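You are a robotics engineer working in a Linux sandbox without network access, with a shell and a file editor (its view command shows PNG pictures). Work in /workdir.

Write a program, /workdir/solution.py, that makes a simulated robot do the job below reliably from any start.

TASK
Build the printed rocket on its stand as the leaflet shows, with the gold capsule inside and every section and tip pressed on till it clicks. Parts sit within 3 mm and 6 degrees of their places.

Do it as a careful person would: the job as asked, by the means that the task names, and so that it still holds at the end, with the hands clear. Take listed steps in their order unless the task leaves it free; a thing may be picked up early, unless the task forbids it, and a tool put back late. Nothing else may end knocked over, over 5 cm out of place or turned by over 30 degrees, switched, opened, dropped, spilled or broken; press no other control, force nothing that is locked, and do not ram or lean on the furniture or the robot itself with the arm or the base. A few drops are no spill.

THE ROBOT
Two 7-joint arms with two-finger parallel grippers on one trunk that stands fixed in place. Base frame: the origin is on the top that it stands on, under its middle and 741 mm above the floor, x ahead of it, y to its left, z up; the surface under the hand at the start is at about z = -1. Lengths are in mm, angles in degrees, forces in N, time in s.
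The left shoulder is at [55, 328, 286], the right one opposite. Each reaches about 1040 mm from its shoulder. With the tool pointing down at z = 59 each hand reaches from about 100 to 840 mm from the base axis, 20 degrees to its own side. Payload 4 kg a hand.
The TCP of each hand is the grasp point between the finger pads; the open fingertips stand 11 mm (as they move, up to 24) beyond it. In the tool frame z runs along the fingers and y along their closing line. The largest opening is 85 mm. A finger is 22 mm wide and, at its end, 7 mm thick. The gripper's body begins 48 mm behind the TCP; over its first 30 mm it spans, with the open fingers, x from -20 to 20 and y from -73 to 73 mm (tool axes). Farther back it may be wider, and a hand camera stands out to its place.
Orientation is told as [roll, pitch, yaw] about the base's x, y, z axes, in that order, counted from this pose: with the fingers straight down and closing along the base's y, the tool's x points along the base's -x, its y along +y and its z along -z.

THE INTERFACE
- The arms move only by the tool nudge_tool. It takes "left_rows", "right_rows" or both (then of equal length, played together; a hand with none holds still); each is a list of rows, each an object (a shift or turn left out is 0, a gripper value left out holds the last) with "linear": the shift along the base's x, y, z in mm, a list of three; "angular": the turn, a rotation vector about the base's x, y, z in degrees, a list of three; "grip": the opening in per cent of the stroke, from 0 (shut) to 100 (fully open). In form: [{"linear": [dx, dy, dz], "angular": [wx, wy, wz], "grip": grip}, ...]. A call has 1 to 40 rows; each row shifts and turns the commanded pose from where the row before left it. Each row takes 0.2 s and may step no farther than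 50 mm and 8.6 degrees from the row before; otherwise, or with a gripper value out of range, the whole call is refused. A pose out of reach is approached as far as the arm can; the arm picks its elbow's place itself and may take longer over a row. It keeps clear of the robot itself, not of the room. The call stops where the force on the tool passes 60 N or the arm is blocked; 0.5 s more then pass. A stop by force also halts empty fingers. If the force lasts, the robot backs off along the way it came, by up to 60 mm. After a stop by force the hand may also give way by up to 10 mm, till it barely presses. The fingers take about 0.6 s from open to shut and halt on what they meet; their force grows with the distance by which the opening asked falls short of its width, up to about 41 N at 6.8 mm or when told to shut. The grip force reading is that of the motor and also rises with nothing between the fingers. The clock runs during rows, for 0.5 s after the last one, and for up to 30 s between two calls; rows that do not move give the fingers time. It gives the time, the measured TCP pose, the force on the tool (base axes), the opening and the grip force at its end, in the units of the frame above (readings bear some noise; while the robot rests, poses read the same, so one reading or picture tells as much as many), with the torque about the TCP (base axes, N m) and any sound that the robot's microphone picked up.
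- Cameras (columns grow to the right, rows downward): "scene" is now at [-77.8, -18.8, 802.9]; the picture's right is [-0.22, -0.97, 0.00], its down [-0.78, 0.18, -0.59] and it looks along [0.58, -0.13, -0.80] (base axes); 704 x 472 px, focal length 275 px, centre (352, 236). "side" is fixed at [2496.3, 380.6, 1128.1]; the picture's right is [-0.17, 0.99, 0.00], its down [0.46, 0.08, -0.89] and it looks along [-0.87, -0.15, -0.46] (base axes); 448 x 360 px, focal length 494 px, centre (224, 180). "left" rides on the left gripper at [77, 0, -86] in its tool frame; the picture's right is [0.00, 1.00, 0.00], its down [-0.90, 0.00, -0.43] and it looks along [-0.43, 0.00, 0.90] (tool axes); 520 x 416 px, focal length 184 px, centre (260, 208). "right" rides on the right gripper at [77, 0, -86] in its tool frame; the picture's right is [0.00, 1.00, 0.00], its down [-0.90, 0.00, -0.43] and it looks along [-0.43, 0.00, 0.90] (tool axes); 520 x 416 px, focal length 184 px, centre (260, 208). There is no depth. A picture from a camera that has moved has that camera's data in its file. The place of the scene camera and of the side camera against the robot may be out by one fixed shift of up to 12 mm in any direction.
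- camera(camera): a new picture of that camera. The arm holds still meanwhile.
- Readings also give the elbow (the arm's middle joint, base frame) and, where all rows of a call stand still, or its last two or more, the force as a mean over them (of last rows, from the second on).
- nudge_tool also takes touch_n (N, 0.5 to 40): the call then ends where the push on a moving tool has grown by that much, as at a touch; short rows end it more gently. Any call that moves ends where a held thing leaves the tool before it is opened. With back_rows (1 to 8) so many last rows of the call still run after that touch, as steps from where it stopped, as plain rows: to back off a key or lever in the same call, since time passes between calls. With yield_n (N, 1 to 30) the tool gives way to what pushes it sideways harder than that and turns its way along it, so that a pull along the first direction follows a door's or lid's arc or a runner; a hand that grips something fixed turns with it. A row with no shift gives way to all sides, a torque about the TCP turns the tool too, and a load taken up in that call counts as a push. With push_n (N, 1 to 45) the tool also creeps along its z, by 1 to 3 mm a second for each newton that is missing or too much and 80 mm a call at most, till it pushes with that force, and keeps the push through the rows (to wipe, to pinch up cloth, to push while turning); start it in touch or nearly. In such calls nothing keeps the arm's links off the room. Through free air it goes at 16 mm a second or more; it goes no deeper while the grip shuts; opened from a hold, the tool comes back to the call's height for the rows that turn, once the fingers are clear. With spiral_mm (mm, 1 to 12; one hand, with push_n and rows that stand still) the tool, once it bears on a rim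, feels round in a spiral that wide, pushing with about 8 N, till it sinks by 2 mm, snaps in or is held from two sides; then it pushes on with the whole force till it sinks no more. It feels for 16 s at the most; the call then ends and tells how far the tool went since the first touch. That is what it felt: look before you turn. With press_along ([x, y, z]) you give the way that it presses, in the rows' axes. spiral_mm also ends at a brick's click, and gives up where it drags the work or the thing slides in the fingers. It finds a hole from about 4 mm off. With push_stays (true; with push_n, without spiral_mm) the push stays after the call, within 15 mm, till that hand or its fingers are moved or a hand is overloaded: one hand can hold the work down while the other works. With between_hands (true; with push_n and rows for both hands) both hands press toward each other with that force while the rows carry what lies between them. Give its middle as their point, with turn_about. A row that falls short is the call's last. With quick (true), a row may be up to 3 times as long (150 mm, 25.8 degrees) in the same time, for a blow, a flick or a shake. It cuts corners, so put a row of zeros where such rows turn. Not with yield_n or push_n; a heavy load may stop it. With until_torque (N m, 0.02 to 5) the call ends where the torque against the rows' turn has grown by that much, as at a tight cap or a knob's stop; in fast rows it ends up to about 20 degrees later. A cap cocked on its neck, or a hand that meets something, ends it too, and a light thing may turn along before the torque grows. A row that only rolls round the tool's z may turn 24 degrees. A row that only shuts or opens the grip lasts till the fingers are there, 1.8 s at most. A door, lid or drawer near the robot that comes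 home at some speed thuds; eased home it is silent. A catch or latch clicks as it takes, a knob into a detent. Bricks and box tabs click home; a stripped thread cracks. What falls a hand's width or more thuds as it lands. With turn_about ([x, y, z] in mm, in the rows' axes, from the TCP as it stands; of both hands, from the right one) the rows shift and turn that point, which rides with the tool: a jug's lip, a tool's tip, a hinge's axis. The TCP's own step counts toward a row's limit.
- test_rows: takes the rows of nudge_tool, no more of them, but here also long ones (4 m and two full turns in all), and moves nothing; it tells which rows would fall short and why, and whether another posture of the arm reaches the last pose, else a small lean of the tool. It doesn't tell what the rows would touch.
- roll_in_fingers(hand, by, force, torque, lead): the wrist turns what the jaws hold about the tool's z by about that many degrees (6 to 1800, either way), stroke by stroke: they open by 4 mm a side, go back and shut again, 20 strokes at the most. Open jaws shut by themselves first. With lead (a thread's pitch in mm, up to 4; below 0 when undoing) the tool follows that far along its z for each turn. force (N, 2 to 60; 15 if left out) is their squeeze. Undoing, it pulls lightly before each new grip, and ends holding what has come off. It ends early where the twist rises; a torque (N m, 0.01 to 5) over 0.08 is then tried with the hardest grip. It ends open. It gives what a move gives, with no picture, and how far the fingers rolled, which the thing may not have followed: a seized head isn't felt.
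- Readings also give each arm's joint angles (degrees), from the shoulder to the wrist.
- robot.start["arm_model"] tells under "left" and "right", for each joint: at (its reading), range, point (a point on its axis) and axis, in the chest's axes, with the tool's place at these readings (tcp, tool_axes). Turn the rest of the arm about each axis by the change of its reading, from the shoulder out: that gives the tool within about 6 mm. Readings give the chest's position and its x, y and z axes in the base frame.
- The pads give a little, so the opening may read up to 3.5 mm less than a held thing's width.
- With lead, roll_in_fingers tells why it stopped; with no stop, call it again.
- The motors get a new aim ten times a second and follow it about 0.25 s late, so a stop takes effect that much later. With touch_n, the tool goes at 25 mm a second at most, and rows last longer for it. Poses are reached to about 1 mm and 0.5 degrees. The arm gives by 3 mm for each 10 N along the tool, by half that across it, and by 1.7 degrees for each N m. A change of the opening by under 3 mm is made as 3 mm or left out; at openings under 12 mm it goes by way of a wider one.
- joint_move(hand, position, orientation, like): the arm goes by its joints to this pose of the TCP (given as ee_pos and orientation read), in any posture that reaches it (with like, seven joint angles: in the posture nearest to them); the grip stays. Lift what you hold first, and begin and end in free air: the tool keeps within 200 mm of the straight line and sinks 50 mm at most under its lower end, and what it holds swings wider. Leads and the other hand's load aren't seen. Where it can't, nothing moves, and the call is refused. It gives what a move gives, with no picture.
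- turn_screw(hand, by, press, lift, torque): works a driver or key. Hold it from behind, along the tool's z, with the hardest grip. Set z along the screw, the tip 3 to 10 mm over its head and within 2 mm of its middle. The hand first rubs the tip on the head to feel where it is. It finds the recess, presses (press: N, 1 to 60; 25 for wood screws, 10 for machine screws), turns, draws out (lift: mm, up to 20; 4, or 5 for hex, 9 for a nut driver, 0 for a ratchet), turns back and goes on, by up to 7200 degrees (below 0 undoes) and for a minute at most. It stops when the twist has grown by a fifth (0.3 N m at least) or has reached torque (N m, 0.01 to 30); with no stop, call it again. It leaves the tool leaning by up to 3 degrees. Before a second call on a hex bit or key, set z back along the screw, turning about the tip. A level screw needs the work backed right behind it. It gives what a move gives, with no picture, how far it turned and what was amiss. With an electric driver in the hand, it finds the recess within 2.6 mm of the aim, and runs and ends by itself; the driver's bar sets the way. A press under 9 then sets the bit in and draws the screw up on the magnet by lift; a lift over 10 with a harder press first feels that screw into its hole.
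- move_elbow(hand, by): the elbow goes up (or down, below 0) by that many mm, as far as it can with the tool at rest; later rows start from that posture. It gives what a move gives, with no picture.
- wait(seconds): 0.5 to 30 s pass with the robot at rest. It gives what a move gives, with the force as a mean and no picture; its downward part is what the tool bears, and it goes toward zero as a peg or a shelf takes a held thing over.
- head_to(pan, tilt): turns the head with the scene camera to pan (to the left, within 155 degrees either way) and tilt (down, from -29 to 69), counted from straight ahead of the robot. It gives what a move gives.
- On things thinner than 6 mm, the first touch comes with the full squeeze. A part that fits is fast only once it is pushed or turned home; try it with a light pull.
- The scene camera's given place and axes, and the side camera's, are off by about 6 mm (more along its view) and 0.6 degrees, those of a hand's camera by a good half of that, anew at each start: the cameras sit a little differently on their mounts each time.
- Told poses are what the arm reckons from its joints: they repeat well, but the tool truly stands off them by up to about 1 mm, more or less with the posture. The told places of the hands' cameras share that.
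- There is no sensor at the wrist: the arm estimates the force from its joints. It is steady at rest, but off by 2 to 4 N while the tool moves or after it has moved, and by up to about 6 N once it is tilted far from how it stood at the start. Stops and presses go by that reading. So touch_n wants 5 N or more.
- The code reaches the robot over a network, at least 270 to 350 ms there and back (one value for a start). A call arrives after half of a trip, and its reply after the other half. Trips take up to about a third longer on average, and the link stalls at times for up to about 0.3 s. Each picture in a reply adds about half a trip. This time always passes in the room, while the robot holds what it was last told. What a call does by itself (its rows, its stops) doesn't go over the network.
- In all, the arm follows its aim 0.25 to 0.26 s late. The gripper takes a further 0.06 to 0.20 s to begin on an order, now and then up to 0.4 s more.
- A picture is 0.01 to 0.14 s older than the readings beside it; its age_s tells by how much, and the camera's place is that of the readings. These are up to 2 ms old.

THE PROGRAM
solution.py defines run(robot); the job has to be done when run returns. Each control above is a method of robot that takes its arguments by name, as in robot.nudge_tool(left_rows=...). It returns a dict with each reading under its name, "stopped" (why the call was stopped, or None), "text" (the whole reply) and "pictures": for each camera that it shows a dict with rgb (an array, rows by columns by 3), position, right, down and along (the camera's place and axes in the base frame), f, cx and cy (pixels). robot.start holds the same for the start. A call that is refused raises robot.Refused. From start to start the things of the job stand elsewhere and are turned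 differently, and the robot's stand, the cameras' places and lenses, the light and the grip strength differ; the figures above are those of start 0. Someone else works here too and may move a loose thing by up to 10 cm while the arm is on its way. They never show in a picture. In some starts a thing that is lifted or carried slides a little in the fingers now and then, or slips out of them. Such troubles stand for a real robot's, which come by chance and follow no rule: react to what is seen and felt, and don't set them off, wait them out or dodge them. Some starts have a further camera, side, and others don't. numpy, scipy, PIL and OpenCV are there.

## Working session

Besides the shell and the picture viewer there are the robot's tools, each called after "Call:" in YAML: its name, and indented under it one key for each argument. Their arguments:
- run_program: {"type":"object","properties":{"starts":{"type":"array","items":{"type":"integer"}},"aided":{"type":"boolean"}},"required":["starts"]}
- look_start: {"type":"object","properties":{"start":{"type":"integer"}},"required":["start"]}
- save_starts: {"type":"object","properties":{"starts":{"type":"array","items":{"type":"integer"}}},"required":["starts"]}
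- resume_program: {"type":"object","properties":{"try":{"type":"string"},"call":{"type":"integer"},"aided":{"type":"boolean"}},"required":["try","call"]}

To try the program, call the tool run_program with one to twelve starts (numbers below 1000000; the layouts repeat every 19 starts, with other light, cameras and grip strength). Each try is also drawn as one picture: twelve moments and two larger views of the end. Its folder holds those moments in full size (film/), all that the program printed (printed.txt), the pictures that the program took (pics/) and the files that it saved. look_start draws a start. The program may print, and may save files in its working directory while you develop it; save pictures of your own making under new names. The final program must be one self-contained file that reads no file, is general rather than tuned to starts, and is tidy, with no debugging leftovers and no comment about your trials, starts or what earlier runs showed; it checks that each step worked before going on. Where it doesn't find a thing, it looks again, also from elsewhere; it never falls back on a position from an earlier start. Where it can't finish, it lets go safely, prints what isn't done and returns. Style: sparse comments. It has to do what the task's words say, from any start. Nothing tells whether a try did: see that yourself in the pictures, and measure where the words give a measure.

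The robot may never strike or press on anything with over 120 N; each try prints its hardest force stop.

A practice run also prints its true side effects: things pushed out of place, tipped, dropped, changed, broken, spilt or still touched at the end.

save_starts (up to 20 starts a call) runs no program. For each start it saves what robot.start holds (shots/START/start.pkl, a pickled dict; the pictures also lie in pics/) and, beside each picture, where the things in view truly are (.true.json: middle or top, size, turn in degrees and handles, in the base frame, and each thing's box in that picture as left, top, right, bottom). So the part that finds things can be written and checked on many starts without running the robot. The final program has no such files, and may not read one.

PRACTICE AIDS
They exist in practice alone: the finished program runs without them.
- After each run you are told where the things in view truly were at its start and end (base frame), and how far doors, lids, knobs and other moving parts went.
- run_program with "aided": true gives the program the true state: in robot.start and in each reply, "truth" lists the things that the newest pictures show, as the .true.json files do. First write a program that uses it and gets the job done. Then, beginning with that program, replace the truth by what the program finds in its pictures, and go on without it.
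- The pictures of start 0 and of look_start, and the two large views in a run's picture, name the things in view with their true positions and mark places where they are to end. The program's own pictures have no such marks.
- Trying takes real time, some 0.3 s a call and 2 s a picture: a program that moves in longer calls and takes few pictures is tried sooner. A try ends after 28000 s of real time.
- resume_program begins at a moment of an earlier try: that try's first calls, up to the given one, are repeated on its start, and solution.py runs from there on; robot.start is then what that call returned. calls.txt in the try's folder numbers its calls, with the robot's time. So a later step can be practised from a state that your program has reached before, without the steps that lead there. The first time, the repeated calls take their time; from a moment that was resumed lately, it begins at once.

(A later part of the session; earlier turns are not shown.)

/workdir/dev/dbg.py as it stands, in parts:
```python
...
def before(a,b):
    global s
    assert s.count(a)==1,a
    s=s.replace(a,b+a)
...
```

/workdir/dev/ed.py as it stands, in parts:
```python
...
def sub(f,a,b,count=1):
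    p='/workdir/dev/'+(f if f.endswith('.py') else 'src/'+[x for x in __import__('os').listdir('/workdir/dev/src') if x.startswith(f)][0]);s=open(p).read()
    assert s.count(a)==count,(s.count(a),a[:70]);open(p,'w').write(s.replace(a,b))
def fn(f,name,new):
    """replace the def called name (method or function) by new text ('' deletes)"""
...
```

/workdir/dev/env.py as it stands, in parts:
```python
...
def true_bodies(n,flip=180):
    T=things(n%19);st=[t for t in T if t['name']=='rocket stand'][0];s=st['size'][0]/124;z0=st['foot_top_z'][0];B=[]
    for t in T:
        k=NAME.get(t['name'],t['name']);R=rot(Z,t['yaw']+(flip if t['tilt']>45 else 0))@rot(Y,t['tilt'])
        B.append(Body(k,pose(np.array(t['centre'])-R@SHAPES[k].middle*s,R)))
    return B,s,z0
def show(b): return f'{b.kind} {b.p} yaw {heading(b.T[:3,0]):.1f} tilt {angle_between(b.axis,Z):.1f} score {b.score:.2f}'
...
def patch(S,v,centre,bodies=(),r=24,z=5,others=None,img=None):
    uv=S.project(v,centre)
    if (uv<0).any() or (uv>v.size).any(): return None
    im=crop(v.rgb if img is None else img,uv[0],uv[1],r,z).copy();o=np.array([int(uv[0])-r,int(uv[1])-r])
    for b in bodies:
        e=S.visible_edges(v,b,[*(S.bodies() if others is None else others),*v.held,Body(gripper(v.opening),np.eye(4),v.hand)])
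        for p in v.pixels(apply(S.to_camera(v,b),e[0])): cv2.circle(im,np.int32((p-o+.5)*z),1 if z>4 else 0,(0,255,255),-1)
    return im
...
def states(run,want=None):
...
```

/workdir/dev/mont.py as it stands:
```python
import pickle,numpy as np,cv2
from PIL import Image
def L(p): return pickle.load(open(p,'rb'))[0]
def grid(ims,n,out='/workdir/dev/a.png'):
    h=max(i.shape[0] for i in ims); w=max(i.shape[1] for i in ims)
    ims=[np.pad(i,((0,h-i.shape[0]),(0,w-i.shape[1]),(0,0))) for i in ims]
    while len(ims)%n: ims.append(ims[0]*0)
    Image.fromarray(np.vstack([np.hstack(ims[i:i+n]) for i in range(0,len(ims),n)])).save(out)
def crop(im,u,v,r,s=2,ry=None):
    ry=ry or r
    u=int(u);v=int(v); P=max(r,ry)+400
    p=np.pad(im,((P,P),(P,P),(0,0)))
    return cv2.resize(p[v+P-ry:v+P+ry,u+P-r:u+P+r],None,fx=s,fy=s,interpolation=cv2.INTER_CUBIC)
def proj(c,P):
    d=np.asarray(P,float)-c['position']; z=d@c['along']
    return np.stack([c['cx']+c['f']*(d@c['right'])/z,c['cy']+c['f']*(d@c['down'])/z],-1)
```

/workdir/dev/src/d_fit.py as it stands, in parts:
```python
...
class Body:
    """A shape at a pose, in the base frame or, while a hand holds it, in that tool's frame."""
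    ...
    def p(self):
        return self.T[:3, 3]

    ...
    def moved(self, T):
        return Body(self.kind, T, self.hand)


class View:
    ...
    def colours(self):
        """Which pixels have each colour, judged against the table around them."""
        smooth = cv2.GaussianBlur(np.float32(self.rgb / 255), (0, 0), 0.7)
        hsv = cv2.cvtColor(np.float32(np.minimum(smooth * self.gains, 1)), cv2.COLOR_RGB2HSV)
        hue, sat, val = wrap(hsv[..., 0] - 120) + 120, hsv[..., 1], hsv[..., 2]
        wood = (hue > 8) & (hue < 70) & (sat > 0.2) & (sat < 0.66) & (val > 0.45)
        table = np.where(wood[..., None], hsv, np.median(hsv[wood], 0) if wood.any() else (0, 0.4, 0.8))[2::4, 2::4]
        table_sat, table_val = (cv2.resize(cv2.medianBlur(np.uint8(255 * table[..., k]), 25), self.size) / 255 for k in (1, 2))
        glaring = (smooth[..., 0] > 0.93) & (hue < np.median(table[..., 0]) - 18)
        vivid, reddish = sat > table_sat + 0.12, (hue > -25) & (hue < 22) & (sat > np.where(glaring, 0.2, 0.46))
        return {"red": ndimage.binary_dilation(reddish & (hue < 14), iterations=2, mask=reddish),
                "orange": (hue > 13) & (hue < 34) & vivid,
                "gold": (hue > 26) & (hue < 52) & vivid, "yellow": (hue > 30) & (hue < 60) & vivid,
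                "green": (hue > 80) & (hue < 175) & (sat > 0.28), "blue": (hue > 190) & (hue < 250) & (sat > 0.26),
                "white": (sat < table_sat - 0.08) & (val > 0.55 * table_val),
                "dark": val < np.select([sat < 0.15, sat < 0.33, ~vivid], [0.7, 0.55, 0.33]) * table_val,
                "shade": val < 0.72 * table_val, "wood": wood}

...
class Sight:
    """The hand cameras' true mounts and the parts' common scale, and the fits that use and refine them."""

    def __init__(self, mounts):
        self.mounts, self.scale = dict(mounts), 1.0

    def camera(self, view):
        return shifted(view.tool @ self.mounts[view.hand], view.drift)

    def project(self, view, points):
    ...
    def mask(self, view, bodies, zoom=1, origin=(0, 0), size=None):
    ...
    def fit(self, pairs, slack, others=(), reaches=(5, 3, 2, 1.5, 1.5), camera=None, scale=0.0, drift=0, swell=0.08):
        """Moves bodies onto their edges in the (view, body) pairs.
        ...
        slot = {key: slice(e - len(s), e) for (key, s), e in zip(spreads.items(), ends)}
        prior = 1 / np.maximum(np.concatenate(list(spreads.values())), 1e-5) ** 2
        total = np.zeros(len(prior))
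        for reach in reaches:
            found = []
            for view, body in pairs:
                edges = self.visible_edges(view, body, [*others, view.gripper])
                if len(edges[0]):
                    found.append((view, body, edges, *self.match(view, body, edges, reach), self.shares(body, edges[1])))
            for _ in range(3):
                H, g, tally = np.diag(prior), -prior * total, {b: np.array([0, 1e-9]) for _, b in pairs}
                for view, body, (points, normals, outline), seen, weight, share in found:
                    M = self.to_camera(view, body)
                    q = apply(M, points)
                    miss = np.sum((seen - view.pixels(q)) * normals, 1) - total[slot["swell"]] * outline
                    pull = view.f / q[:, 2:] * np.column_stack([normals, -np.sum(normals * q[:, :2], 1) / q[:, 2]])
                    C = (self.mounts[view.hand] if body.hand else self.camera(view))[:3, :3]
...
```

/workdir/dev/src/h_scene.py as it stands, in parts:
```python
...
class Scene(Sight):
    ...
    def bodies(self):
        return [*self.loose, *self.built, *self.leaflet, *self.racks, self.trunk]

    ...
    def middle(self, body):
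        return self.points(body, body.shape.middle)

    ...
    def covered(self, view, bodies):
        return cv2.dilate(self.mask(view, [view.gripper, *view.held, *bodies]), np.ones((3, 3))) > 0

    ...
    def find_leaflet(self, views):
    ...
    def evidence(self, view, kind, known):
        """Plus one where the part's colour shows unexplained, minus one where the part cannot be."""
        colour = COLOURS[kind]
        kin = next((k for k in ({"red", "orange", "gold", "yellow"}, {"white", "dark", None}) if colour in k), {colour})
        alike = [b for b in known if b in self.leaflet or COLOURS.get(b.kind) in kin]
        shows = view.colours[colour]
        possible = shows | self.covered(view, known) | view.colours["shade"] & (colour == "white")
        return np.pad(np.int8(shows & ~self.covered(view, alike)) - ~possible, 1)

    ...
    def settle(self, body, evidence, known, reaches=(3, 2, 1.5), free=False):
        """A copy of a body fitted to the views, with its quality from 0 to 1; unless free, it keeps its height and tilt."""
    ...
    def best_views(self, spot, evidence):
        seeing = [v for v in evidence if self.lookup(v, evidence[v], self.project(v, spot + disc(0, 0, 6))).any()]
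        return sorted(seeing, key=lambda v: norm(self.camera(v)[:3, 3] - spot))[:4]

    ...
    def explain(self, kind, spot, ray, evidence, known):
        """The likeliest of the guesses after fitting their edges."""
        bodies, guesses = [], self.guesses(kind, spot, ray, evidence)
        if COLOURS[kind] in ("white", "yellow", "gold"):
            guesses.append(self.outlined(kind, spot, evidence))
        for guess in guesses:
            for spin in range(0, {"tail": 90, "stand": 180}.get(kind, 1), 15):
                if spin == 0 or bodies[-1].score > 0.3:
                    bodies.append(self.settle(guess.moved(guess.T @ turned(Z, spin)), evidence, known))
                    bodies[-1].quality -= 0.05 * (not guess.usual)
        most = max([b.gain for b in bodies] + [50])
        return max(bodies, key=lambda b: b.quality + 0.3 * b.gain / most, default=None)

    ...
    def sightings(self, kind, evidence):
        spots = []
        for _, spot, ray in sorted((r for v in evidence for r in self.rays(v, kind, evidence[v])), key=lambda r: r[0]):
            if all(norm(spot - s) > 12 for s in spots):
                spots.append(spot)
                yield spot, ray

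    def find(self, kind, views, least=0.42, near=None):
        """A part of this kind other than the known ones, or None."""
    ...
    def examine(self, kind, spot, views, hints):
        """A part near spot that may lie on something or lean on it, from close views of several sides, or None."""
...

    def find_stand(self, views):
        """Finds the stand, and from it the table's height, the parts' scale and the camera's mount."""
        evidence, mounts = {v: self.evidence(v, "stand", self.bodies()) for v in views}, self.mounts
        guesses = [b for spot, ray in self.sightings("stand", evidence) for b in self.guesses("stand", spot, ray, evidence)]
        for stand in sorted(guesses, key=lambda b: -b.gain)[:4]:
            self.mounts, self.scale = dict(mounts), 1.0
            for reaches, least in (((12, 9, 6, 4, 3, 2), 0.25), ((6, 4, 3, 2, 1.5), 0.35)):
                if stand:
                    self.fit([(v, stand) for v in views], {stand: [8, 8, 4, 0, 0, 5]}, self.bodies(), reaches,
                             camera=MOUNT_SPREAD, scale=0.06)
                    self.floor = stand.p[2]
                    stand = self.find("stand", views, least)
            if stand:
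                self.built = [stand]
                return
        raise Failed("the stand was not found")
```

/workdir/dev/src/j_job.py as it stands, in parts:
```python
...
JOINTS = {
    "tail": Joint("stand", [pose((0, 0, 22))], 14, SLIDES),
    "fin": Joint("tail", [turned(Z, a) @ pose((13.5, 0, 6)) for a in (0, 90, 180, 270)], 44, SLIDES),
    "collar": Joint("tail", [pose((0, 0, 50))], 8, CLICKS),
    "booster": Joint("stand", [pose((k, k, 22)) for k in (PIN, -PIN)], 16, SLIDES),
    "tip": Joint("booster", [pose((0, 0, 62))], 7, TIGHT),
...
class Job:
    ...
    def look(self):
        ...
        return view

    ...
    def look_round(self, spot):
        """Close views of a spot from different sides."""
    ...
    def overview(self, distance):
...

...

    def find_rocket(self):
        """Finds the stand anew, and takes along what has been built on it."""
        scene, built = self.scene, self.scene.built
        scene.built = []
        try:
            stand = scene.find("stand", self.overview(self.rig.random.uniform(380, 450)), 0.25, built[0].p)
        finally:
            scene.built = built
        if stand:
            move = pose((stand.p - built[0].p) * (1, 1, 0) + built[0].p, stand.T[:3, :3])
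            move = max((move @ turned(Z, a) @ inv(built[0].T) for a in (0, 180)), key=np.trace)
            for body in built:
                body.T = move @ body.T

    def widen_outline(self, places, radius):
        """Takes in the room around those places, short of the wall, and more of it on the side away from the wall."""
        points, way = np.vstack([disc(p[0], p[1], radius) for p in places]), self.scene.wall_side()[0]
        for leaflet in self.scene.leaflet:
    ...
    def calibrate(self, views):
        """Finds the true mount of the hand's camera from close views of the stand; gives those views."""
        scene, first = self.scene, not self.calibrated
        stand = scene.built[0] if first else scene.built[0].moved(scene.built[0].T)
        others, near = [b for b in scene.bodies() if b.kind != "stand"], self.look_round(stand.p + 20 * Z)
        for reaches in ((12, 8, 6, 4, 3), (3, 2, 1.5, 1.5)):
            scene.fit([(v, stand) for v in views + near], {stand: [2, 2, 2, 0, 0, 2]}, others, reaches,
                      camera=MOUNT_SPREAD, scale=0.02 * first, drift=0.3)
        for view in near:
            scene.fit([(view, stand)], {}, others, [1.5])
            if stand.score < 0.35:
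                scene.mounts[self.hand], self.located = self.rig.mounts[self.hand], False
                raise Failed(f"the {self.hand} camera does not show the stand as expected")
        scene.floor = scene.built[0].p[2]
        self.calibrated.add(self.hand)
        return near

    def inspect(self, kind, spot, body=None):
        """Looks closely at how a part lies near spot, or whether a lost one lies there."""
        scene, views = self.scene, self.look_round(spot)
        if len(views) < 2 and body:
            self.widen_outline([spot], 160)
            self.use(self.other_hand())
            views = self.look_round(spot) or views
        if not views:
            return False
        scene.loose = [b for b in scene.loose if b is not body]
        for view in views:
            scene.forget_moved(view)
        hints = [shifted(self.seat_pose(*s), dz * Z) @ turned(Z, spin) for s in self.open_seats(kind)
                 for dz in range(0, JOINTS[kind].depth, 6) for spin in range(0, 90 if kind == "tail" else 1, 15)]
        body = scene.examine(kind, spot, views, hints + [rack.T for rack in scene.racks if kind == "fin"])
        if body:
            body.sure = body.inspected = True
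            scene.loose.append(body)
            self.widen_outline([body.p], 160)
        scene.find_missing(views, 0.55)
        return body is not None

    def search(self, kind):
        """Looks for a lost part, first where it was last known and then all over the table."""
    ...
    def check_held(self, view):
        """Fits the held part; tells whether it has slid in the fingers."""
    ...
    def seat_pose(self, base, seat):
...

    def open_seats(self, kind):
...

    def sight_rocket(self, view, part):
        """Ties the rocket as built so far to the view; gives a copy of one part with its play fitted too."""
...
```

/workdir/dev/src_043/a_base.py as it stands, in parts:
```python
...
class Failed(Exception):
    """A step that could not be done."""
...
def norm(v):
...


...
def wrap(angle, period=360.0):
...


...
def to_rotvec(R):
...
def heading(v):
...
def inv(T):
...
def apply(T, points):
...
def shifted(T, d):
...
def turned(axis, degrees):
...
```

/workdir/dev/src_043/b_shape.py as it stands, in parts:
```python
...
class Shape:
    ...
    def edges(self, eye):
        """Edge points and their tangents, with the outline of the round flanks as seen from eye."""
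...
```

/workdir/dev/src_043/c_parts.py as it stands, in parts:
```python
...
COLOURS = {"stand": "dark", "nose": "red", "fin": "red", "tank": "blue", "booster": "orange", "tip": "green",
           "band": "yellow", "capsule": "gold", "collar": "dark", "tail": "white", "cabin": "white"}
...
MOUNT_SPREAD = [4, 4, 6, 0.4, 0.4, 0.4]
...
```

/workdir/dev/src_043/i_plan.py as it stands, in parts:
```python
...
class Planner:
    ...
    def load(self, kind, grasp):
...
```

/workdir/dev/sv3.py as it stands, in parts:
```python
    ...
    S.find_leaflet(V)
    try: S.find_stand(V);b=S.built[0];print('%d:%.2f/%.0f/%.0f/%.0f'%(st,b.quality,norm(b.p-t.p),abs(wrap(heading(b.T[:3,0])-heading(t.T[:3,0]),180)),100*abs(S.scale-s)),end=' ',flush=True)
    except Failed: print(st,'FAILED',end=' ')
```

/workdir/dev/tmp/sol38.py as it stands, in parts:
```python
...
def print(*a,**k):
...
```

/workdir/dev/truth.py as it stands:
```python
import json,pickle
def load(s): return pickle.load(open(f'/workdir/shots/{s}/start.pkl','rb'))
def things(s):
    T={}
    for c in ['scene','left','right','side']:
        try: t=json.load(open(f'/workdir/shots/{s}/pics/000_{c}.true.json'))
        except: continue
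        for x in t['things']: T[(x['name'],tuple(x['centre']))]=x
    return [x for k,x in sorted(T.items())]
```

View /workdir/dev/a.png

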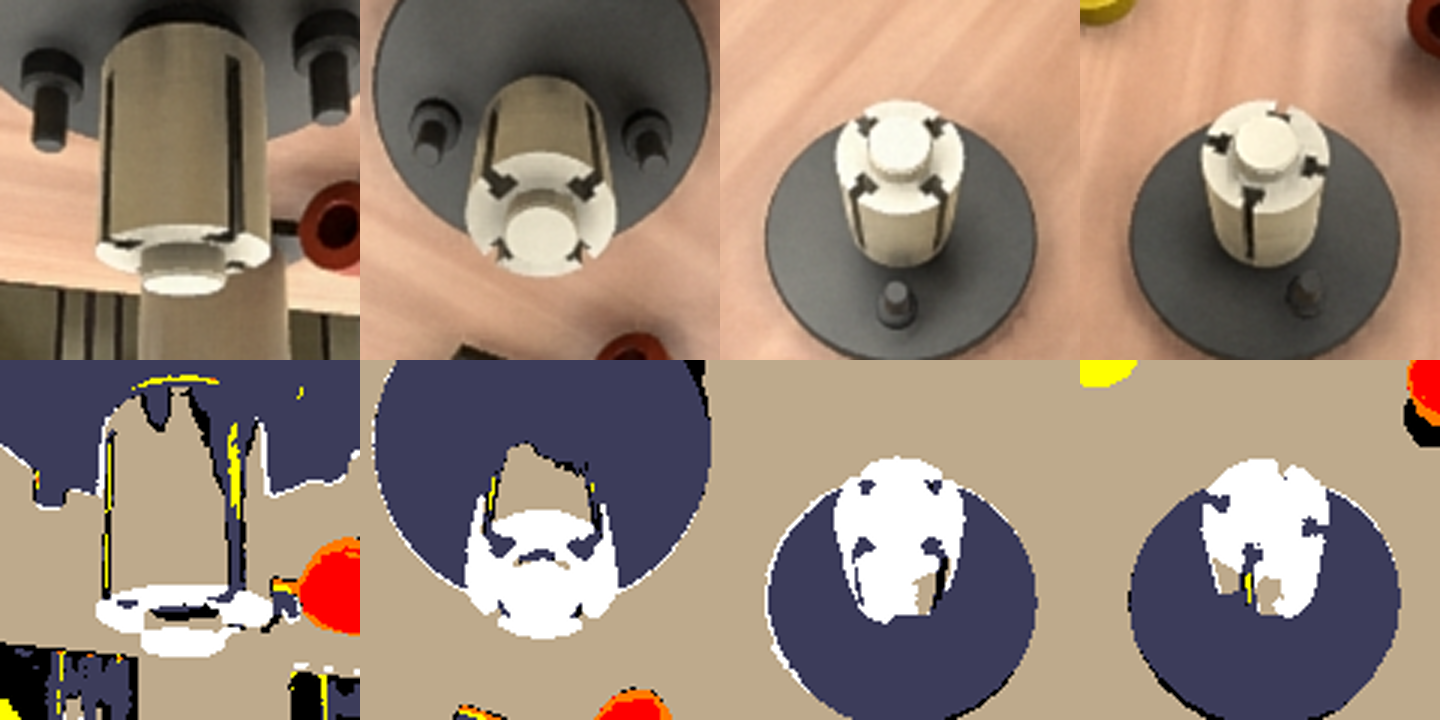

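```bash
cd /workdir/dev; cat ed.py; cat dbg.py; cat tr.py | cut -c1-220; cat sv2.sh
```

```text
import re
def sub(f,a,b,count=1):
    p='/workdir/dev/'+(f if f.endswith('.py') else 'src/'+[x for x in __import__('os').listdir('/workdir/dev/src') if x.startswith(f)][0]);s=open(p).read()
    assert s.count(a)==count,(s.count(a),a[:70]);open(p,'w').write(s.replace(a,b))
def fn(f,name,new):
    """replace the def called name (method or function) by new text ('' deletes)"""
    p='/workdir/dev/src/'+[x for x in __import__('os').listdir('/workdir/dev/src') if x.startswith(f)][0];L=open(p).read().split('\n')
    hits=[i for i,l in enumerate(L) if re.match(r'\s{0,4}def '+name+r'\(',l)];assert len(hits)==1,(name,hits);i=hits[0];ind=len(L[i])-len(L[i].lstrip())
    j=i+1
    while j<len(L) and (not L[j].strip() or len(L[j])-len(L[j].lstrip())>ind): j+=1
    k=j
    while not L[k-1].strip(): k-=1
    L[i:k if new else j]=new.strip('\n').split('\n') if new else []
    open(p,'w').write('\n'.join(L))
import sys
s=sys.stdin.read()
def before(a,b):
    global s
    assert s.count(a)==1,a
    s=s.replace(a,b+a)
before('        self.grasps += [best.T]','        self.firm = firm.score\n')
before('        if sum(b.seen * (0.35 - b.score)','        self.match = np.average([b.score for b in scene.built], weights=[b.seen for b in scene.built])\n')
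before('        shows = view.colours[COLOURS[body.kind]][(scene.mask(view, [best])','        self.fitted = best.p - body.p, best.score\n')
before('            if fitted.seen > 40 and (shift > 3','            self.reviewed(body.kind, fitted.p - body.p, "%.1f seen %.0f score %.2f" % (turn, fitted.seen, fitted.score))\n')
sys.stdout.write(s)

# ---- dev tracing
import traceback
_TF=[None,None]
def tr(*a):
    R=_TF[1];s=f'[{R.n if R else 0}] '+' '.join(str(x) for x in a)
    if _TF[0]: _TF[0].write(s+'\n');_TF[0].flush()
def _wrap(cls,name,before=None,after=None):
    f=getattr(cls,name)
    def g(s,*a,**k):
        t=time.process_time()
        if before: tr(name,before(s,*a,**k))
        r=f(s,*a,**k)
        if after: tr(' '+name,'->',after(s,r,*a,**k),*(['cpu %.0f'%(time.process_time()-t)] if time.process_time()-t>3 else []))
        return r
    setattr(cls,name,g)
def _b(b): return f'{b.kind} {b.p} yaw {heading(b.T[:3,0]):.1f} tilt {angle_between(b.axis,Z):.1f} q{b.quality:.2f}'
def _st(s,h): return f"at {s.tool(h)[:3,3]} F {s.force(h)} op {s.opening(h):.1f} t {s.last['clock']:.0f} {s.last.get('heard') or ''} {str(s.last['stopped'] or '')[:50]}"
_PEND=[]
def _dump():
    while _PEND:
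        n,J,v=_PEND.pop();S=J.scene
        t=_TF[1].truth;t=t['things'] if isinstance(t,dict) else t
        for b in S.held if t else ():
            m=apply(v.tool,S.middle(b))+v.drift;x=min(t,key=lambda x:norm(m-x['centre']));a=angle_between(v.tool[:3,:3]@b.axis,Z)
            if 1.5<norm(m-x['centre'])<25 or abs(a-x['tilt'])>1.6: tr('TRUTH held err',m-x['centre'],'tilt %.0f/%d'%(a,x['tilt']),x['name'])
        with open('states.pkl','ab') as f: pickle.dump((n,dict(S.mounts),S.scale,S.floor,{g:[(b.kind,b.T,b.hand) for b in getattr(S,g)] for g in('loose','held','built')},[b.T for b in S.leaflet],[b.T for b in S.racks],v.
def install():
    _wrap(Job,'add',lambda s,k:'=========== '+k)
    _wrap(Job,'survey',None,lambda s,r:'\n   '.join([f'scale {s.scene.scale:.3f} floor {s.scene.floor:.1f}']+[_b(b) for b in s.scene.built+s.scene.loose]))
    _wrap(Job,'pick',lambda s,b,p,sp:f'{_b(b)} {p.hand} cost {p.cost:.0f} lean {angle_between(p.source[:3,2],-Z):.0f}/{angle_between(p.target[:3,2],-Z):.0f} w {p.width:.1f}',lambda s,r,*a:f'{r} '+_st(s.rig,s.hand))
    _wrap(Job,'check_held',None,lambda s,r,v:f'{r} {s.scene.held[0].p} ax {s.scene.held[0].axis*57.3} score {s.scene.held[0].score:.2f}/{s.firm:.2f}')
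    _wrap(Job,'sight_rocket',None,lambda s,r,v,*a:f'{s.match:.2f} drift {v.drift} stand {s.scene.built[0].p[:2]} {heading(s.scene.built[0].T[:3,0]):.1f} own {(r.p-a[0].p)[:2]} {to_rotvec(r.T[:3,:3]@a[0].T[:3,:3].T)[2]:.1
    _wrap(Job,'verify',None,lambda s,r,b,*a:'%s %.2f'%s.fitted)
    for n in ('press','stage','recover','search','set_down','calibrate','drag','find_rocket'): _wrap(Job,n,lambda s,*a,**k:'')
    _wrap(Scene,'confirm',None,lambda s,r,b,*a:f'{r} '+_b(b))
    _wrap(Rig,'lower',None,lambda s,r,h,T,*a,**k:f'short {r:.1f} off {(s.tool(h)-T)[:2,3]} '+_st(s,h))
    _wrap(Rig,'push',None,lambda s,r,h,T,f,*a,**k:f'{f} sunk {r:.1f} off {(s.tool(h)-T)[:2,3]} '+_st(s,h))
    _wrap(Job,'inspect',None,lambda s,r,k,*a:f'{r} '+' | '.join(_b(b) for b in s.scene.loose if b.kind==k))
    Job.reviewed=lambda s,*a:tr('  REVIEW',*a)
    look=Job.look
    def l2(s):
        _dump();v=look(s);_PEND.append((_TF[1].n,s,v));return v
    Job.look=l2
    note=Rig.note
    def n2(s,h,reply,aim):
        _dump()
        if reply.get('heard'): tr('HEARD',reply['heard'],reply[h+'_contact_force'])
        return note(s,h,reply,aim)
    Rig.note=n2
_print=print
def print(*a,**k):
    tr('PRINT',*a)
    if str(a[0]).startswith(('Not ','The ')): _print(*a)
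_run=run
_done=[]
def run(robot,**k):
    if not _done: install();_done.append(1)
    _TF[0]=open('trace.txt','w');_TF[1]=R=Rec(robot,**k)
    try: _run(R)
    except EndOfLog as e: tr('END',e)
    except BaseException:
        tr(traceback.format_exc());_print(traceback.format_exc().split('\n')[-2])
    _dump();tr('cpu %.0f'%time.process_time())
#!/bin/bash
export OMP_NUM_THREADS=1; cd /workdir/dev
timeout 560 python3 sv2.py ${1:-040 039 038 041_start4[1-4]} > o1.txt 2>&1 & timeout 560 python3 sv2.py ${2:-034 035 033 041_start4[5-8]} > o2.txt 2>&1; wait; cat o1.txt o2.txt | grep -vE "start[0-9]+ (0\.(5[5-9]|[6-9][0-9]) ){4} +[0-9]+s"; cat o1.txt o2.txt | wc -l
```

```bash
cd /workdir/dev; export OMP_NUM_THREADS=1; cp -r src src_044; cat > vf.py <<'EOF'
# verify statistics: true (after release) and false (the next part of the stack, not there yet)
exec(open('env.py').read())
import sys,re
def check(S,v,body):
    best=body.moved(body.T);others=[b for b in S.bodies() if b is not body]
    for height in np.arange(0, JOINTS[body.kind].depth + 2, 3):
        f=body.moved(shifted(body.T,height*Z))
        if height<7 or best.score<.6: S.fit([(v,f)],{f:[.5,.5,2,0,0,2]},others+S.held,(3,2,1.5))
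        best=f if f.score>best.score+.02 else best
    m=(S.mask(v,[best])>0)&~S.covered(v,[])
    return best.score,v.colours[COLOURS[body.kind]][m].mean() if m.any() else 0,(v.colours['shade']|v.colours['white'])[m].mean() if m.any() else 0,best.p[2]-body.p[2]
R=[]
for run in sorted(r for a in sys.argv[2:] for r in glob.glob(f'/workdir/runs/{a}*')):
    if run.endswith('044_start54'): continue
    tr=open(run+'/trace.txt').read();N={int(x) for x in re.findall(r'\[(\d+)\]  verify ->',tr)}
    M={int(x) for x in re.findall(r'pick -> True.*\n\[(\d+)\]  check_held.*\n\[\d+\]  sight_rocket',tr)}
    for n,S,v in states(run.split('/')[-1],lambda e:e[0] in N|M):
        if n in N:
            b=S.built[-1];R.append((run[-12:],n,b.kind,1,*check(S,v,b)))
        elif S.held:
            k=S.held[0].kind;J=Job.__new__(Job);J.scene=S
            T=min((J.seat_pose(*s) for s in J.open_seats(k)),key=lambda T:norm((T[:3,3]-apply(v.tool,S.held[0].p))[:2]))
            R.append((run[-12:],n,k,0,*check(S,v,Body(k,T))))
pickle.dump(R,open(sys.argv[1],'wb'))
EOF
(python3 vf.py v1.pkl 044 043 &  python3 vf.py v2.pkl 041 040 038; wait); cat > e.py <<'EOF'
import pickle,numpy as np
np.set_printoptions(precision=2,suppress=True)
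R=pickle.load(open('v1.pkl','rb'))+pickle.load(open('v2.pkl','rb'))
for k in sorted({r[2] for r in R}):
    for t in (1,0):
        A=np.array([r[4:] for r in R if r[2]==k and r[3]==t])
        if len(A): print(k,t,len(A),'score',np.percentile(A[:,0],[0,10,50,90,100]),'col',np.percentile(A[:,1],[0,10,50,90,100]),'h',np.percentile(A[:,3],[0,50,100]),'pass',((A[:,0]>.4)&(A[:,1]>.2)).sum())
EOF
python3 e.py
```

```text
band 1 30 score [0.55 0.57 0.68 0.76 0.81] col [0.79 0.93 0.96 0.98 0.99] h [0.64 1.62 2.93] pass 30
band 0 35 score [0.   0.06 0.33 0.42 0.55] col [0. 0. 0. 0. 0.] h [-1.49 -0.24  0.36] pass 0
booster 1 72 score [0.49 0.59 0.73 0.82 0.9 ] col [0.5  0.7  0.96 1.   1.  ] h [-0.63  0.15  1.29] pass 72
booster 0 72 score [0.   0.02 0.09 0.26 0.38] col [0.   0.   0.   0.02 0.5 ] h [-1.63  0.27 16.36] pass 0
cabin 1 25 score [0.47 0.55 0.65 0.74 0.78] col [0.55 0.77 0.89 0.99 1.  ] h [0.74 1.59 3.2 ] pass 25
cabin 0 34 score [0.   0.   0.36 0.49 0.95] col [0.   0.   0.   0.02 0.44] h [-1.55 -0.25  0.98] pass 0
capsule 1 34 score [0.59 0.69 0.8  0.85 0.89] col [0.53 0.66 0.77 0.84 0.95] h [-0.54  0.5   2.84] pass 34
capsule 0 34 score [0.27 0.34 0.47 0.53 0.63] col [0. 0. 0. 0. 0.] h [-0.92  0.04  8.91] pass 0
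collar 1 19 score [0.51 0.56 0.65 0.69 0.72] col [0.88 0.91 0.93 0.96 0.99] h [0.62 1.63 2.25] pass 19
collar 0 36 score [0.27 0.46 0.56 0.65 0.85] col [0.   0.02 0.11 0.48 0.64] h [-0.75 -0.44  2.84] pass 8
fin 1 147 score [0.61 0.69 0.77 0.83 0.9 ] col [0.3  0.44 0.68 0.79 0.86] h [-1.    0.48  1.39] pass 147
fin 0 146 score [0.   0.   0.22 0.7  0.83] col [0.   0.   0.   0.   0.03] h [-0.29  4.33 45.32] pass 0
nose 1 29 score [0.68 0.72 0.8  0.84 0.94] col [0.87 0.91 0.95 0.97 0.98] h [0.38 1.77 2.87] pass 29
nose 0 34 score [0.11 0.13 0.21 0.63 0.68] col [0.   0.   0.   0.   0.01] h [-0.62  0.04  1.25] pass 0
tail 1 37 score [0.67 0.73 0.82 0.85 0.89] col [0.55 0.64 0.85 0.93 0.95] h [-0.2   0.09  0.67] pass 37
tail 0 36 score [0.   0.09 0.15 0.24 0.3 ] col [0.   0.   0.   0.08 0.27] h [ 0.    9.84 16.05] pass 0
tank 1 24 score [0.54 0.59 0.69 0.78 0.81] col [0.91 0.92 0.96 0.98 0.99] h [0.73 1.47 2.23] pass 24
tank 0 34 score [0.   0.11 0.21 0.46 0.58] col [0.   0.   0.   0.02 0.04] h [-1.   -0.14  2.82] pass 0
tip 0 71 score [0.08 0.16 0.24 0.33 0.44] col [0.   0.   0.   0.02 0.23] h [-0.97 -0.13  7.02] pass 0
```

```bash
cd /workdir/dev; export OMP_NUM_THREADS=1; cat > e.py <<'EOF'
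from ed import *
fn('j_','verify','''
    def views_of(self, spot):
        yield self.look()
        yield from self.look_round(spot)

    def verify(self, body):
        """Looks whether a part that was let go is on its seat, if need be from several sides; gives how high it stands."""
        scene = self.scene
        for view in self.views_of(scene.middle(body)):
            self.sight_rocket(view, body)
            fitted = scene.on_seat(body, view, JOINTS[body.kind].depth)
            if fitted:
                return fitted.p[2] - body.p[2]
        raise Failed(f"the {body.kind} is not on its seat")
''')
sub('h_','''    def find_stand(self, views):''','''    def on_seat(self, body, view, depth):
        """A part of the rocket as the view shows it, on its seat or up to depth above it, or None."""
        best, colour = body.moved(body.T), COLOURS[body.kind]
        others = [b for b in self.bodies() if b is not body]
        for height in np.arange(0, depth + 2, 3):
            fitted = body.moved(shifted(body.T, height * Z))
            if height < 7 or best.score < 0.6:
                self.fit([(view, fitted)], {fitted: [0.5, 0.5, 2, 0, 0, 2]}, others, (3, 2, 1.5))
            best = fitted if fitted.score > best.score + 0.02 else best
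        shows = view.colours[colour][(self.mask(view, [best]) > 0) & ~self.covered(view, [])]
        coloured = shows.sum() > (0.7 if colour == "dark" else 0.2) * shows.size
        return best if coloured and best.score > 0.4 and norm((best.p - body.p)[:2]) < 3.5 else None

    def find_heading(self, views):
        """Turns the stand, with all that is built on it, the way that fits these close views best."""
        others, options = [b for b in self.bodies() if b not in self.built], []
        for turn in range(-90, 90, 10):
            move = self.built[0].T @ turned(Z, turn) @ inv(self.built[0].T)
            rocket = tuple(b.moved(move @ b.T) for b in self.built)
            self.fit([(v, b) for v in views for b in rocket], {rocket: [1, 1, 0, 0, 0, 8]}, [*rocket, *others], (3, 2, 1.5))
            options.append(rocket)
        best = max(options, key=lambda rocket: np.average([b.score for b in rocket], weights=[b.seen for b in rocket]))
        for body, fitted in zip(self.built, best):
            body.T = fitted.T

    def find_stand(self, views):''')
sub('j_','''                      camera=MOUNT_SPREAD, scale=0.02 * first, drift=0.3)
''','''                      camera=MOUNT_SPREAD, scale=0.02 * first, drift=0.3)
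            if first:
                scene.find_heading(near)
''')
sub('j_','''            for body in built:
                body.T = move @ body.T
''','''            for body in built:
                body.T = move @ body.T
            scene.find_heading(self.look_round(stand.p + 20 * Z))
''')
fn('d_','shares','''
    def shares(body, normals, outline):
        """What each edge point counts toward the score: more for a fin's short ends, less for the stand's dim inner edges."""
        share = ((normals @ normals.T) ** 8).sum(1) ** -0.6 if body.kind == "fin" else 1.0 + outline * (body.kind == "stand")
        return share / share.mean()
''')
sub('d_','self.shares(body, edges[1])','self.shares(body, *edges[1:])')
sub('dbg.py',"before('        shows = view.colours[COLOURS[body.kind]][(scene.mask(view, [best])','        self.fitted = best.p - body.p, best.score\\n')","before('                return fitted.p[2] - body.p[2]','                self.fitted = fitted.p - body.p, fitted.score\\n')")
EOF
python3 e.py; (python3 sv3.py 044 043 041 > o1.txt 2>&1 &  python3 sv3.py 040 039 038 037 036 > o2.txt 2>&1; wait); cat o1.txt o2.txt; echo; python3 hd.py 041_start46 038_start26 044_start5[45] 037
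```

```text
33:0.67/1/0/0 41:0.71/1/1/0 43:0.61/2/4/1 44:0.65/2/1/0 45:0.72/1/2/0 46:0.56/2/1/1 47:0.61/1/3/0 48:0.67/0/0/0 1000:0.69/1/1/0 1001:0.80/1/1/0 1003:0.73/2/0/0 1004:0.68/2/1/0 1009:0.68/1/3/0 1012:0.65/1/3/0 1014:0.77/2/1/0 1016:0.73/1/3/0 49:0.69/3/1/0 50:0.66/1/0/0 51:0.82/1/1/0 52:0.57/2/0/0 53:0.64/9/0/0 54:0.46/4/73/0 55:0.59/2/1/0 56:0.65/2/0/0 57:0.72/4/1/1 58:0.77/2/0/0 23:0.69/3/1/1 38:0.69/2/1/0 42:0.72/1/0/0 20:0.63/1/1/0 25:0.67/3/1/0 42:0.72/1/1/0 26:0.52/1/2/0 27:0.71/1/0/0 28:0.61/1/7/0 29:0.68/1/1/0 28:0.61/1/6/0 30:0.75/1/0/0 31:0.61/1/1/0 32:0.78/2/0/0 19:0.73/0/1/0 33:0.68/1/0/0 34:0.68/10/0/0 35:0.73/2/0/0 36:0.72/1/0/0 37:0.76/2/0/0 39:0.63/1/0/0 40:0.77/2/1/0 
20 est 0.6 true 0.57 (0.6) other 0.52 (15) min 0.49
25 est 0.5 true 0.67 (0.5) other 0.58 (15) min 0.55
42 est 0.5 true 0.67 (0.5) other 0.58 (15) min 0.54
26 est 0.4 true 0.52 (0.4) other 0.49 (14) min 0.47
46 est 0.0 true 0.51 (0.2) other 0.49 (-90) min 0.48
54 est -86.0 true 0.72 (-0.1) other 0.61 (-14) min 0.56
55 est 0.1 true 0.59 (-0.0) other 0.55 (-13) min 0.52
```

```bash
cd /workdir/dev; export OMP_NUM_THREADS=1; cat > e.py <<'EOF'
exec(open('env.py').read())
V=[]
for n,S,v in states('044_start54'):
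    if n>21: SL=S
    if n>33: break
    if not V: S0=S
    v.drift=np.zeros(3);v.n=n
    if n<=21:V.append(v)
S=S0;S.scale,S.floor=1.0,-4.0;S.find_leaflet(V);m0=S.mounts['right']
print('true mount',(inv(m0)@SL.mounts['right'])[:3,3],to_rotvec((inv(m0)@SL.mounts['right'])[:3,:3]))
f=S.fit
def fit(pairs,slack,*a,**k):
    f(pairs,slack,*a,**k)
    if 'camera' in k: b=pairs[0][1];print(show(b),S.scale,(inv(m0)@S.mounts['right'])[:3,3],to_rotvec((inv(m0)@S.mounts['right'])[:3,:3]));ims.extend([patch(S,v,b.p,[b],r=70,z=2) for v in V])
    elif len(ims)>12: print('   ',[v.n for v,_ in pairs],show(pairs[0][1]))
S.fit=fit;ims=[]
S.find_stand(V);print(show(S.built[0]));grid([i for i in ims if i is not None],3)
EOF
python3 e.py | head -40
```

```text
true mount [-1.7 -3.1 -3.7] [-0.1  0.3 -0.1]
stand [ 252.6 -253.7   -6.4] yaw -11.7 tilt 0.0 score 0.60 0.9893602300105805 [-1.8 -0.6 -2.4] [ 0.3  0.3 -0. ]
stand [ 252.6 -253.8   -6.1] yaw 71.9 tilt 0.0 score 0.70 0.9885426021318519 [-2.9 -0.8 -2.4] [0.3 0.4 0. ]
    [7, 10, 12] stand [ 259.6 -251.    -6.1] yaw 3.6 tilt 0.0 score 0.16
    [12, 10] stand [ 252.1 -254.1   -6.1] yaw -1.3 tilt 0.0 score 0.46
    [12, 10] stand [ 251.3 -254.5   -6.1] yaw 16.0 tilt 0.0 score 0.33
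    [12, 10] stand [ 250.6 -254.7   -6.1] yaw 34.1 tilt 0.0 score 0.30
    [12, 10] stand [ 251.8 -254.3   -6.1] yaw 48.8 tilt 0.0 score 0.42
    [12, 10] stand [ 249.8 -255.    -6.1] yaw 63.7 tilt 0.0 score 0.32
    [12, 10] stand [ 251.3 -254.5   -6. ] yaw 74.4 tilt 0.0 score 0.44
    [12, 10] stand [ 250.4 -254.8   -6.1] yaw 88.0 tilt 0.0 score 0.32
    [12, 10] stand [ 250.2 -254.7   -6.1] yaw 103.4 tilt 0.0 score 0.28
    [14, 16, 10] stand [264.8  74.   -6.1] yaw -0.3 tilt 0.0 score 0.13
    [14, 16, 12] stand [304.3  67.6  -6.1] yaw -0.3 tilt 0.0 score 0.13
    [14, 16, 12] stand [280.9  80.8  -6.1] yaw 1.9 tilt 0.0 score 0.15
    [14, 16, 12] stand [268.8  71.   -6.1] yaw 2.1 tilt 0.0 score 0.13
    [14, 16, 12] stand [281.2  75.3  -6.1] yaw 3.3 tilt 0.0 score 0.15
    [14, 16, 10] stand [265.6  76.3  -6.1] yaw 0.4 tilt 0.0 score 0.15
stand [ 252.1 -254.1   -6.1] yaw -1.3 tilt 0.0 score 0.46
```

```bash
cd /workdir/dev; export OMP_NUM_THREADS=1; cat > e.py <<'EOF'
exec(open('env.py').read())
import sys,re,time
for run in sorted(r for a in sys.argv[1:] for r in glob.glob(f'/workdir/runs/{a}*')):
    tr=open(run+'/trace.txt').read();n0=int(re.search(r'\[(\d+)\] (calibrate|PRINT)',tr)[1]);V=[];st=int(run.split('start')[-1])
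    fl=float(re.search(r'floor (\S+)',tr)[1])
    for n,S,v in states(run.split('/')[-1]):
        if n>n0: break
        if not V: S0=S
        v.drift=np.zeros(3);V.append(v)
    self=S0;self.scale,self.floor=1.0,-4.0;B,s,z0=true_bodies(st);t=[b for b in B if b.kind=='stand'][0];views=V
    self.find_leaflet(V);t0=time.time()
    evidence, mounts = {v: self.evidence(v, "stand", self.bodies()) for v in views}, self.mounts
    guesses = [b for spot, ray in self.sightings("stand", evidence) for b in self.guesses("stand", spot, ray, evidence)]
    out=[]
    for stand in sorted(guesses, key=lambda b: -b.gain)[:5]:
        self.mounts, self.scale, self.built = dict(mounts), 1.0, [stand]
        for reaches in ((12, 9, 6, 4, 3, 2), (6, 4, 3, 2, 1.5)):
            self.fit([(v, stand) for v in views], {stand: [8, 8, 4, 0, 0, 5]}, self.bodies(), reaches, camera=MOUNT_SPREAD, scale=0.06)
            self.find_heading(self.best_views(stand.p,evidence))if self.best_views(stand.p,evidence) else 0
        self.built=[]
        q=self.settle(stand,evidence,self.bodies()).quality
        d=norm((stand.p-t.p)[:2])
        out.append(('%.2f/%.0f/%.0f/%.0f/%.0f'%(q,d,stand.p[2]-fl,abs(wrap(heading(stand.T[:3,0])-heading(t.T[:3,0]),180)),100*abs(self.scale-s))) if d<20 else 'x%.2f'%q)
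    print(st,*out,'%.0fs'%(time.time()-t0),flush=True)
EOF
(python3 e.py 044 043 041 > o1.txt 2>&1 &  python3 e.py 040 039 038 037 036 > o2.txt 2>&1; wait); cat o1.txt o2.txt
```

```text
Still running in the background as job /tmp/bash_jobs.1000/a2b78f00bb43 (pid 11126).
```

```bash
cd /workdir/dev; sleep 60; cat o1.txt o2.txt
```

```text
33 0.67/1/-1/0/0 0.67/1/-1/0/0 0.67/1/-1/0/0 x0.02 x0.24 23s
41 0.71/1/-0/1/0 0.71/1/-0/1/0 0.71/1/-0/1/0 x0.08 x0.07 29s
43 0.62/1/-0/0/1 0.62/1/-0/0/1 0.62/1/-0/0/1 0.62/1/-0/0/1 x0.17 29s
44 0.65/1/-1/0/0 0.65/1/-1/0/0 14s
45 0.73/0/-0/1/0 0.73/0/-0/1/0 0.73/0/-0/1/0 x0.28 x0.11 32s
46 0.56/1/-1/0/1 0.56/1/-1/0/1 0.56/1/-1/0/1 x0.06 x0.02 30s
47 0.62/1/0/0/0 0.62/1/0/0/0 0.62/1/0/0/0 x0.02 x0.20 26s
48 0.67/0/0/0/0 0.67/0/0/0/0 0.67/0/0/0/0 x0.19 x0.18 22s
1000 0.71/1/-0/0/0 0.71/1/-0/0/0 x0.22 x0.35 x0.17 26s
1001 0.80/1/-1/1/0 0.80/1/-1/1/0 0.80/1/-1/1/0 0.80/1/-1/1/0 x0.11 34s
1003 0.74/1/-1/0/0 0.74/1/-1/0/0 x0.15 x0.19 x0.21 26s
1004 0.69/0/1/0/0 0.69/0/1/0/0 0.69/0/1/0/0 x0.11 x0.07 20s
1009 0.72/0/0/0/0 0.73/0/0/0/0 0.73/0/0/0/0 0.72/0/0/0/0 0.72/0/-0/0/0 33s
1012 0.65/0/1/0/0 0.65/0/1/0/0 0.65/0/1/0/0 x0.07 x0.07 25s
1014 0.77/1/0/1/0 0.77/1/0/1/0 0.77/1/0/1/0 x0.11 x0.39 27s
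1016 0.72/1/-0/0/0 0.72/1/-0/0/0 0.72/1/-0/0/0 0.72/1/-0/0/0 x0.03 25s
49 0.70/2/1/0/0 0.70/2/1/0/0 0.70/2/1/0/1 x0.10 x0.08 38s
50 0.67/1/0/0/0 0.67/1/0/0/0 x0.24 x0.37 x0.18 27s
51 0.82/1/-0/0/0 0.82/1/-0/0/0 0.82/1/-0/0/0 0.82/1/-0/0/0 x0.13 36s
52 0.57/1/1/0/0 0.57/1/1/0/0 0.57/1/1/0/0 x0.15 x0.19 26s
53 0.64/5/-7/0/0 x0.12 x0.13 x0.07 x0.09 26s
54 0.69/1/2/0/0 0.69/1/2/0/0 0.69/1/2/0/0 x0.08 x0.08 17s
23 0.68/2/-2/1/1 x0.03 x0.07 x0.16 x0.16 18s
38 0.69/1/0/0/0 0.69/1/0/0/0 x0.02 x0.09 x0.19 24s
42 0.72/1/-1/0/0 0.72/1/-1/0/0 x0.23 18s
20 0.63/1/-0/1/0 0.63/1/-0/1/0 0.63/1/-0/1/0 x0.05 x0.07 30s
25 0.67/2/0/0/0 0.67/2/0/0/0 14s
42 0.72/1/-0/1/0 0.72/1/-0/1/0 x0.24 21s
26 0.52/2/0/0/0 0.52/2/0/0/0 0.52/2/0/0/0 x0.03 x0.15 28s
27 0.71/1/-1/0/0 0.71/1/-1/0/0 0.71/2/-0/0/0 x0.18 x0.03 27s
28 0.65/1/0/0/0 0.65/1/0/0/0 0.65/1/0/0/0 0.65/1/0/0/0 x0.24 29s
29 0.69/0/1/0/0 0.69/0/1/0/0 0.69/0/1/0/0 x0.20 x0.22 22s
28 0.65/1/-0/0/0 0.65/1/-0/0/0 0.65/1/-0/0/0 0.65/1/-0/0/0 x0.23 30s
30 0.75/1/-0/0/0 0.75/1/-0/0/0 0.75/1/-0/0/0 0.75/1/-0/0/0 x0.63 31s
31 0.61/1/0/0/0 0.61/1/0/0/0 x0.08 x0.07 x0.09 23s
32 0.78/1/1/0/0 0.78/1/1/0/0 0.78/1/1/0/0 0.41/8/0/1/0 x0.04 32s
19 0.73/0/-1/0/0 0.73/0/-1/0/0 x0.59 x0.02 20s
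33 0.68/1/-0/0/0 0.67/1/-0/0/0 0.68/1/-0/0/0 x0.21 x0.21 24s
34 0.68/5/-7/0/0 0.68/5/-7/0/0 x0.15 x0.06 x0.17 24s
35 0.74/0/1/0/0 x0.11 x0.07 x0.12 x0.12 20s
36 0.69/1/1/0/0 0.69/1/1/0/0 0.69/1/0/0/0 0.69/1/1/0/0 x0.09 31s
37 0.76/2/-2/0/0 0.76/2/-2/0/0 0.76/2/-2/0/0 0.76/2/-2/0/0 x0.22 36s
39 0.69/0/-0/1/0 0.69/0/-0/1/0 0.69/0/-0/1/0 x0.08 x0.02 31s
40 0.78/1/1/0/0 0.78/1/1/0/0 0.59/4/5/0/0 x0.04 x0.10 23s
```

```bash
cd /workdir/dev; export OMP_NUM_THREADS=1; cat > e.py <<'EOF'
from ed import *
fn('h_','find_stand','''
    def find_stand(self, views):
        """Finds the stand, and from it the table's height, the parts' scale and the camera's mount."""
        known, mounts = self.bodies(), self.mounts
        evidence = {v: self.evidence(v, "stand", known) for v in views}
        guesses = [b for spot, ray in self.sightings("stand", evidence) for b in self.guesses("stand", spot, ray, evidence)]
        for stand in sorted(guesses, key=lambda b: -b.gain)[:6]:
            self.mounts, self.scale, self.built = dict(mounts), 1.0, [stand]
            for reaches in ((12, 9, 6, 4, 3, 2), (6, 4, 3, 2, 1.5)):
                self.fit([(v, stand) for v in views], {stand: [8, 8, 4, 0, 0, 5]}, known, reaches,
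                         camera=MOUNT_SPREAD, scale=0.06)
                self.find_heading(views)
            if self.settle(stand, evidence, known).quality > 0.4 and abs(self.scale - 1) < 0.2:
                self.floor = stand.p[2]
                return
        self.built = []
        raise Failed("the stand was not found")
''')
sub('h_','fits these close views best','fits the views best')
sub('h_','''range(0, {"tail": 90, "stand": 180}.get(kind, 1), 15)''','''range(0, 90 if kind == "tail" else 1, 15)''')
fn('j_','find_rocket','''
    def find_rocket(self):
        """Finds the stand anew, and takes along what has been built on it."""
        scene, built = self.scene, self.scene.built
        scene.built = []
        try:
            stand = scene.find("stand", self.overview(self.rig.random.uniform(380, 450)), 0.25, built[0].p)
        finally:
            scene.built = built
        if stand:
            move = (stand.p - built[0].p) * (1, 1, 0)
            for body in built:
                body.T = shifted(body.T, move)
            views = self.look_round(stand.p + 20 * Z)
            scene.fit([(v, built[0]) for v in views], {tuple(built): [5, 5, 0, 0, 0, 0]}, scene.bodies(), (12, 8, 5, 3, 2))
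            scene.find_heading(views)
''')
EOF
python3 e.py; sed -i 's/b.quality,norm/b.score,norm/' sv3.py; python3 sv3.py 044_start5[345] 038_start26; cat sv2.py
```

```text
26:0.57/2/0/0 53:0.64/9/0/0 54:0.70/4/0/0 55:0.66/2/0/0 # sv2.py RUNPREFIX... : second stock-taking on logged pictures
exec(open('env.py').read())
import sys,re
for run in sorted(r for a in sys.argv[1:] for r in glob.glob(f'/workdir/runs/{a}*')):
    n0=int(re.search(r'\[(\d+)\]  survey',open(run+'/trace.txt').read())[1]);V=[];st=int(run.split('start')[-1])
    for n,S,v in states(run.split('/')[-1]):
        if n>n0: break
        V.append(v)
    S.loose,S.racks,S.held=[],[],[];t=time.time();S.find_missing(V)
    B,s,z0=true_bodies(st);o=compare(S,S.loose,[b for b in B if b.kind!='stand'],s)
    print(run[14:],re.sub(r'(nos|tan|boo|tip|ban|cap|col|tai|cab) 0\.(5[5-9]|[6-9]\d)(?! !!) ?','',o).replace('fin ',''),'low'*sum(b.kind=='fin' and not S.rack(b) for b in S.loose),'%.0fs'%(time.time()-t),flush=True)
```

```bash
cd /workdir/dev; export OMP_NUM_THREADS=1; cat > e.py <<'EOF'
from ed import *
sub('h_','''        return np.pad(np.int8(shows & ~self.covered(view, alike)) - ~possible, 1)''','''        explained = self.covered(view, alike)
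        if colour == "white":
            explained &= ~view.colours["bright"] | self.covered(view, [b for b in alike if b.kind != "stand"])
        return np.pad(np.int8(shows & ~explained) - ~possible, 1)''')
sub('d_','''"shade": val < 0.72 * table_val, "wood": wood}''','''"shade": val < 0.72 * table_val, "bright": val > 0.88 * table_val, "wood": wood}''')
EOF
python3 e.py; cat > e.py <<'EOF'
exec(open('env.py').read())
V=[]
for n,S,v in states('044_start54',lambda e:271<=e[0]<=283): V.append(v)
J=Job.__new__(Job);J.scene=S;kind='tail'
hints = [shifted(J.seat_pose(*s), dz * Z) @ turned(Z, spin) for s in J.open_seats(kind) for dz in range(0, JOINTS[kind].depth, 6) for spin in range(0, 90 if kind == "tail" else 1, 15)]
b=S.examine(kind,S.built[0].p+20*Z,V,hints);print(b and (show(b),b.quality))
EOF
python3 e.py; cat miss.py; python3 miss.py 044_start53:tail
```

```text
('tail [ 251.7 -253.7   12.7] yaw -16.5 tilt 0.1 score 0.82', np.float64(0.8210875874686957))
exec(open('env.py').read())
import sys,re
ims=[]
for a in sys.argv[1:]:
    run,kind=a.split(':');n0=int(re.search(r'\[(\d+)\]  survey',open(f'/workdir/runs/{run}/trace.txt').read())[1]);V=[];st=int(run.split('start')[-1])
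    for n,S,v in states(run):
        if n>n0: break
        V.append(v)
    B,s,z0=true_bodies(st);t=[b for b in B if b.kind==kind][0];S.loose=[b for b in S.loose if COLOURS[b.kind]!=COLOURS[kind]];S.held=[]
    known=S.bodies();ev={v:S.evidence(v,kind,known) for v in V};b=S.settle(t,ev,known)
    d=[norm((sp-t.p)[:2]) for sp,_ in S.sightings(kind,ev)]
    print(a,'score %.2f q %.2f'%(b.score,b.quality),'sightings',len(d),np.sort(d)[:3],V[0].gains*100)
    vs=sorted(V,key=lambda v:norm(S.camera(v)[:3,3]-t.p));row=[]
    for v in vs:
        p=patch(S,v,S.middle(t),[],25,3)
        if p is not None: row+=[p,patch(S,v,S.middle(t),[t],25,3,img=classes(v))]
    ims+=(row+[row[0]*0]*8)[:8]
grid(ims,8)
044_start53:tail score 0.56 q 0.56 sightings 18 [11.1 21.7 24.1] [ 99.6 102.1  98.3]
```

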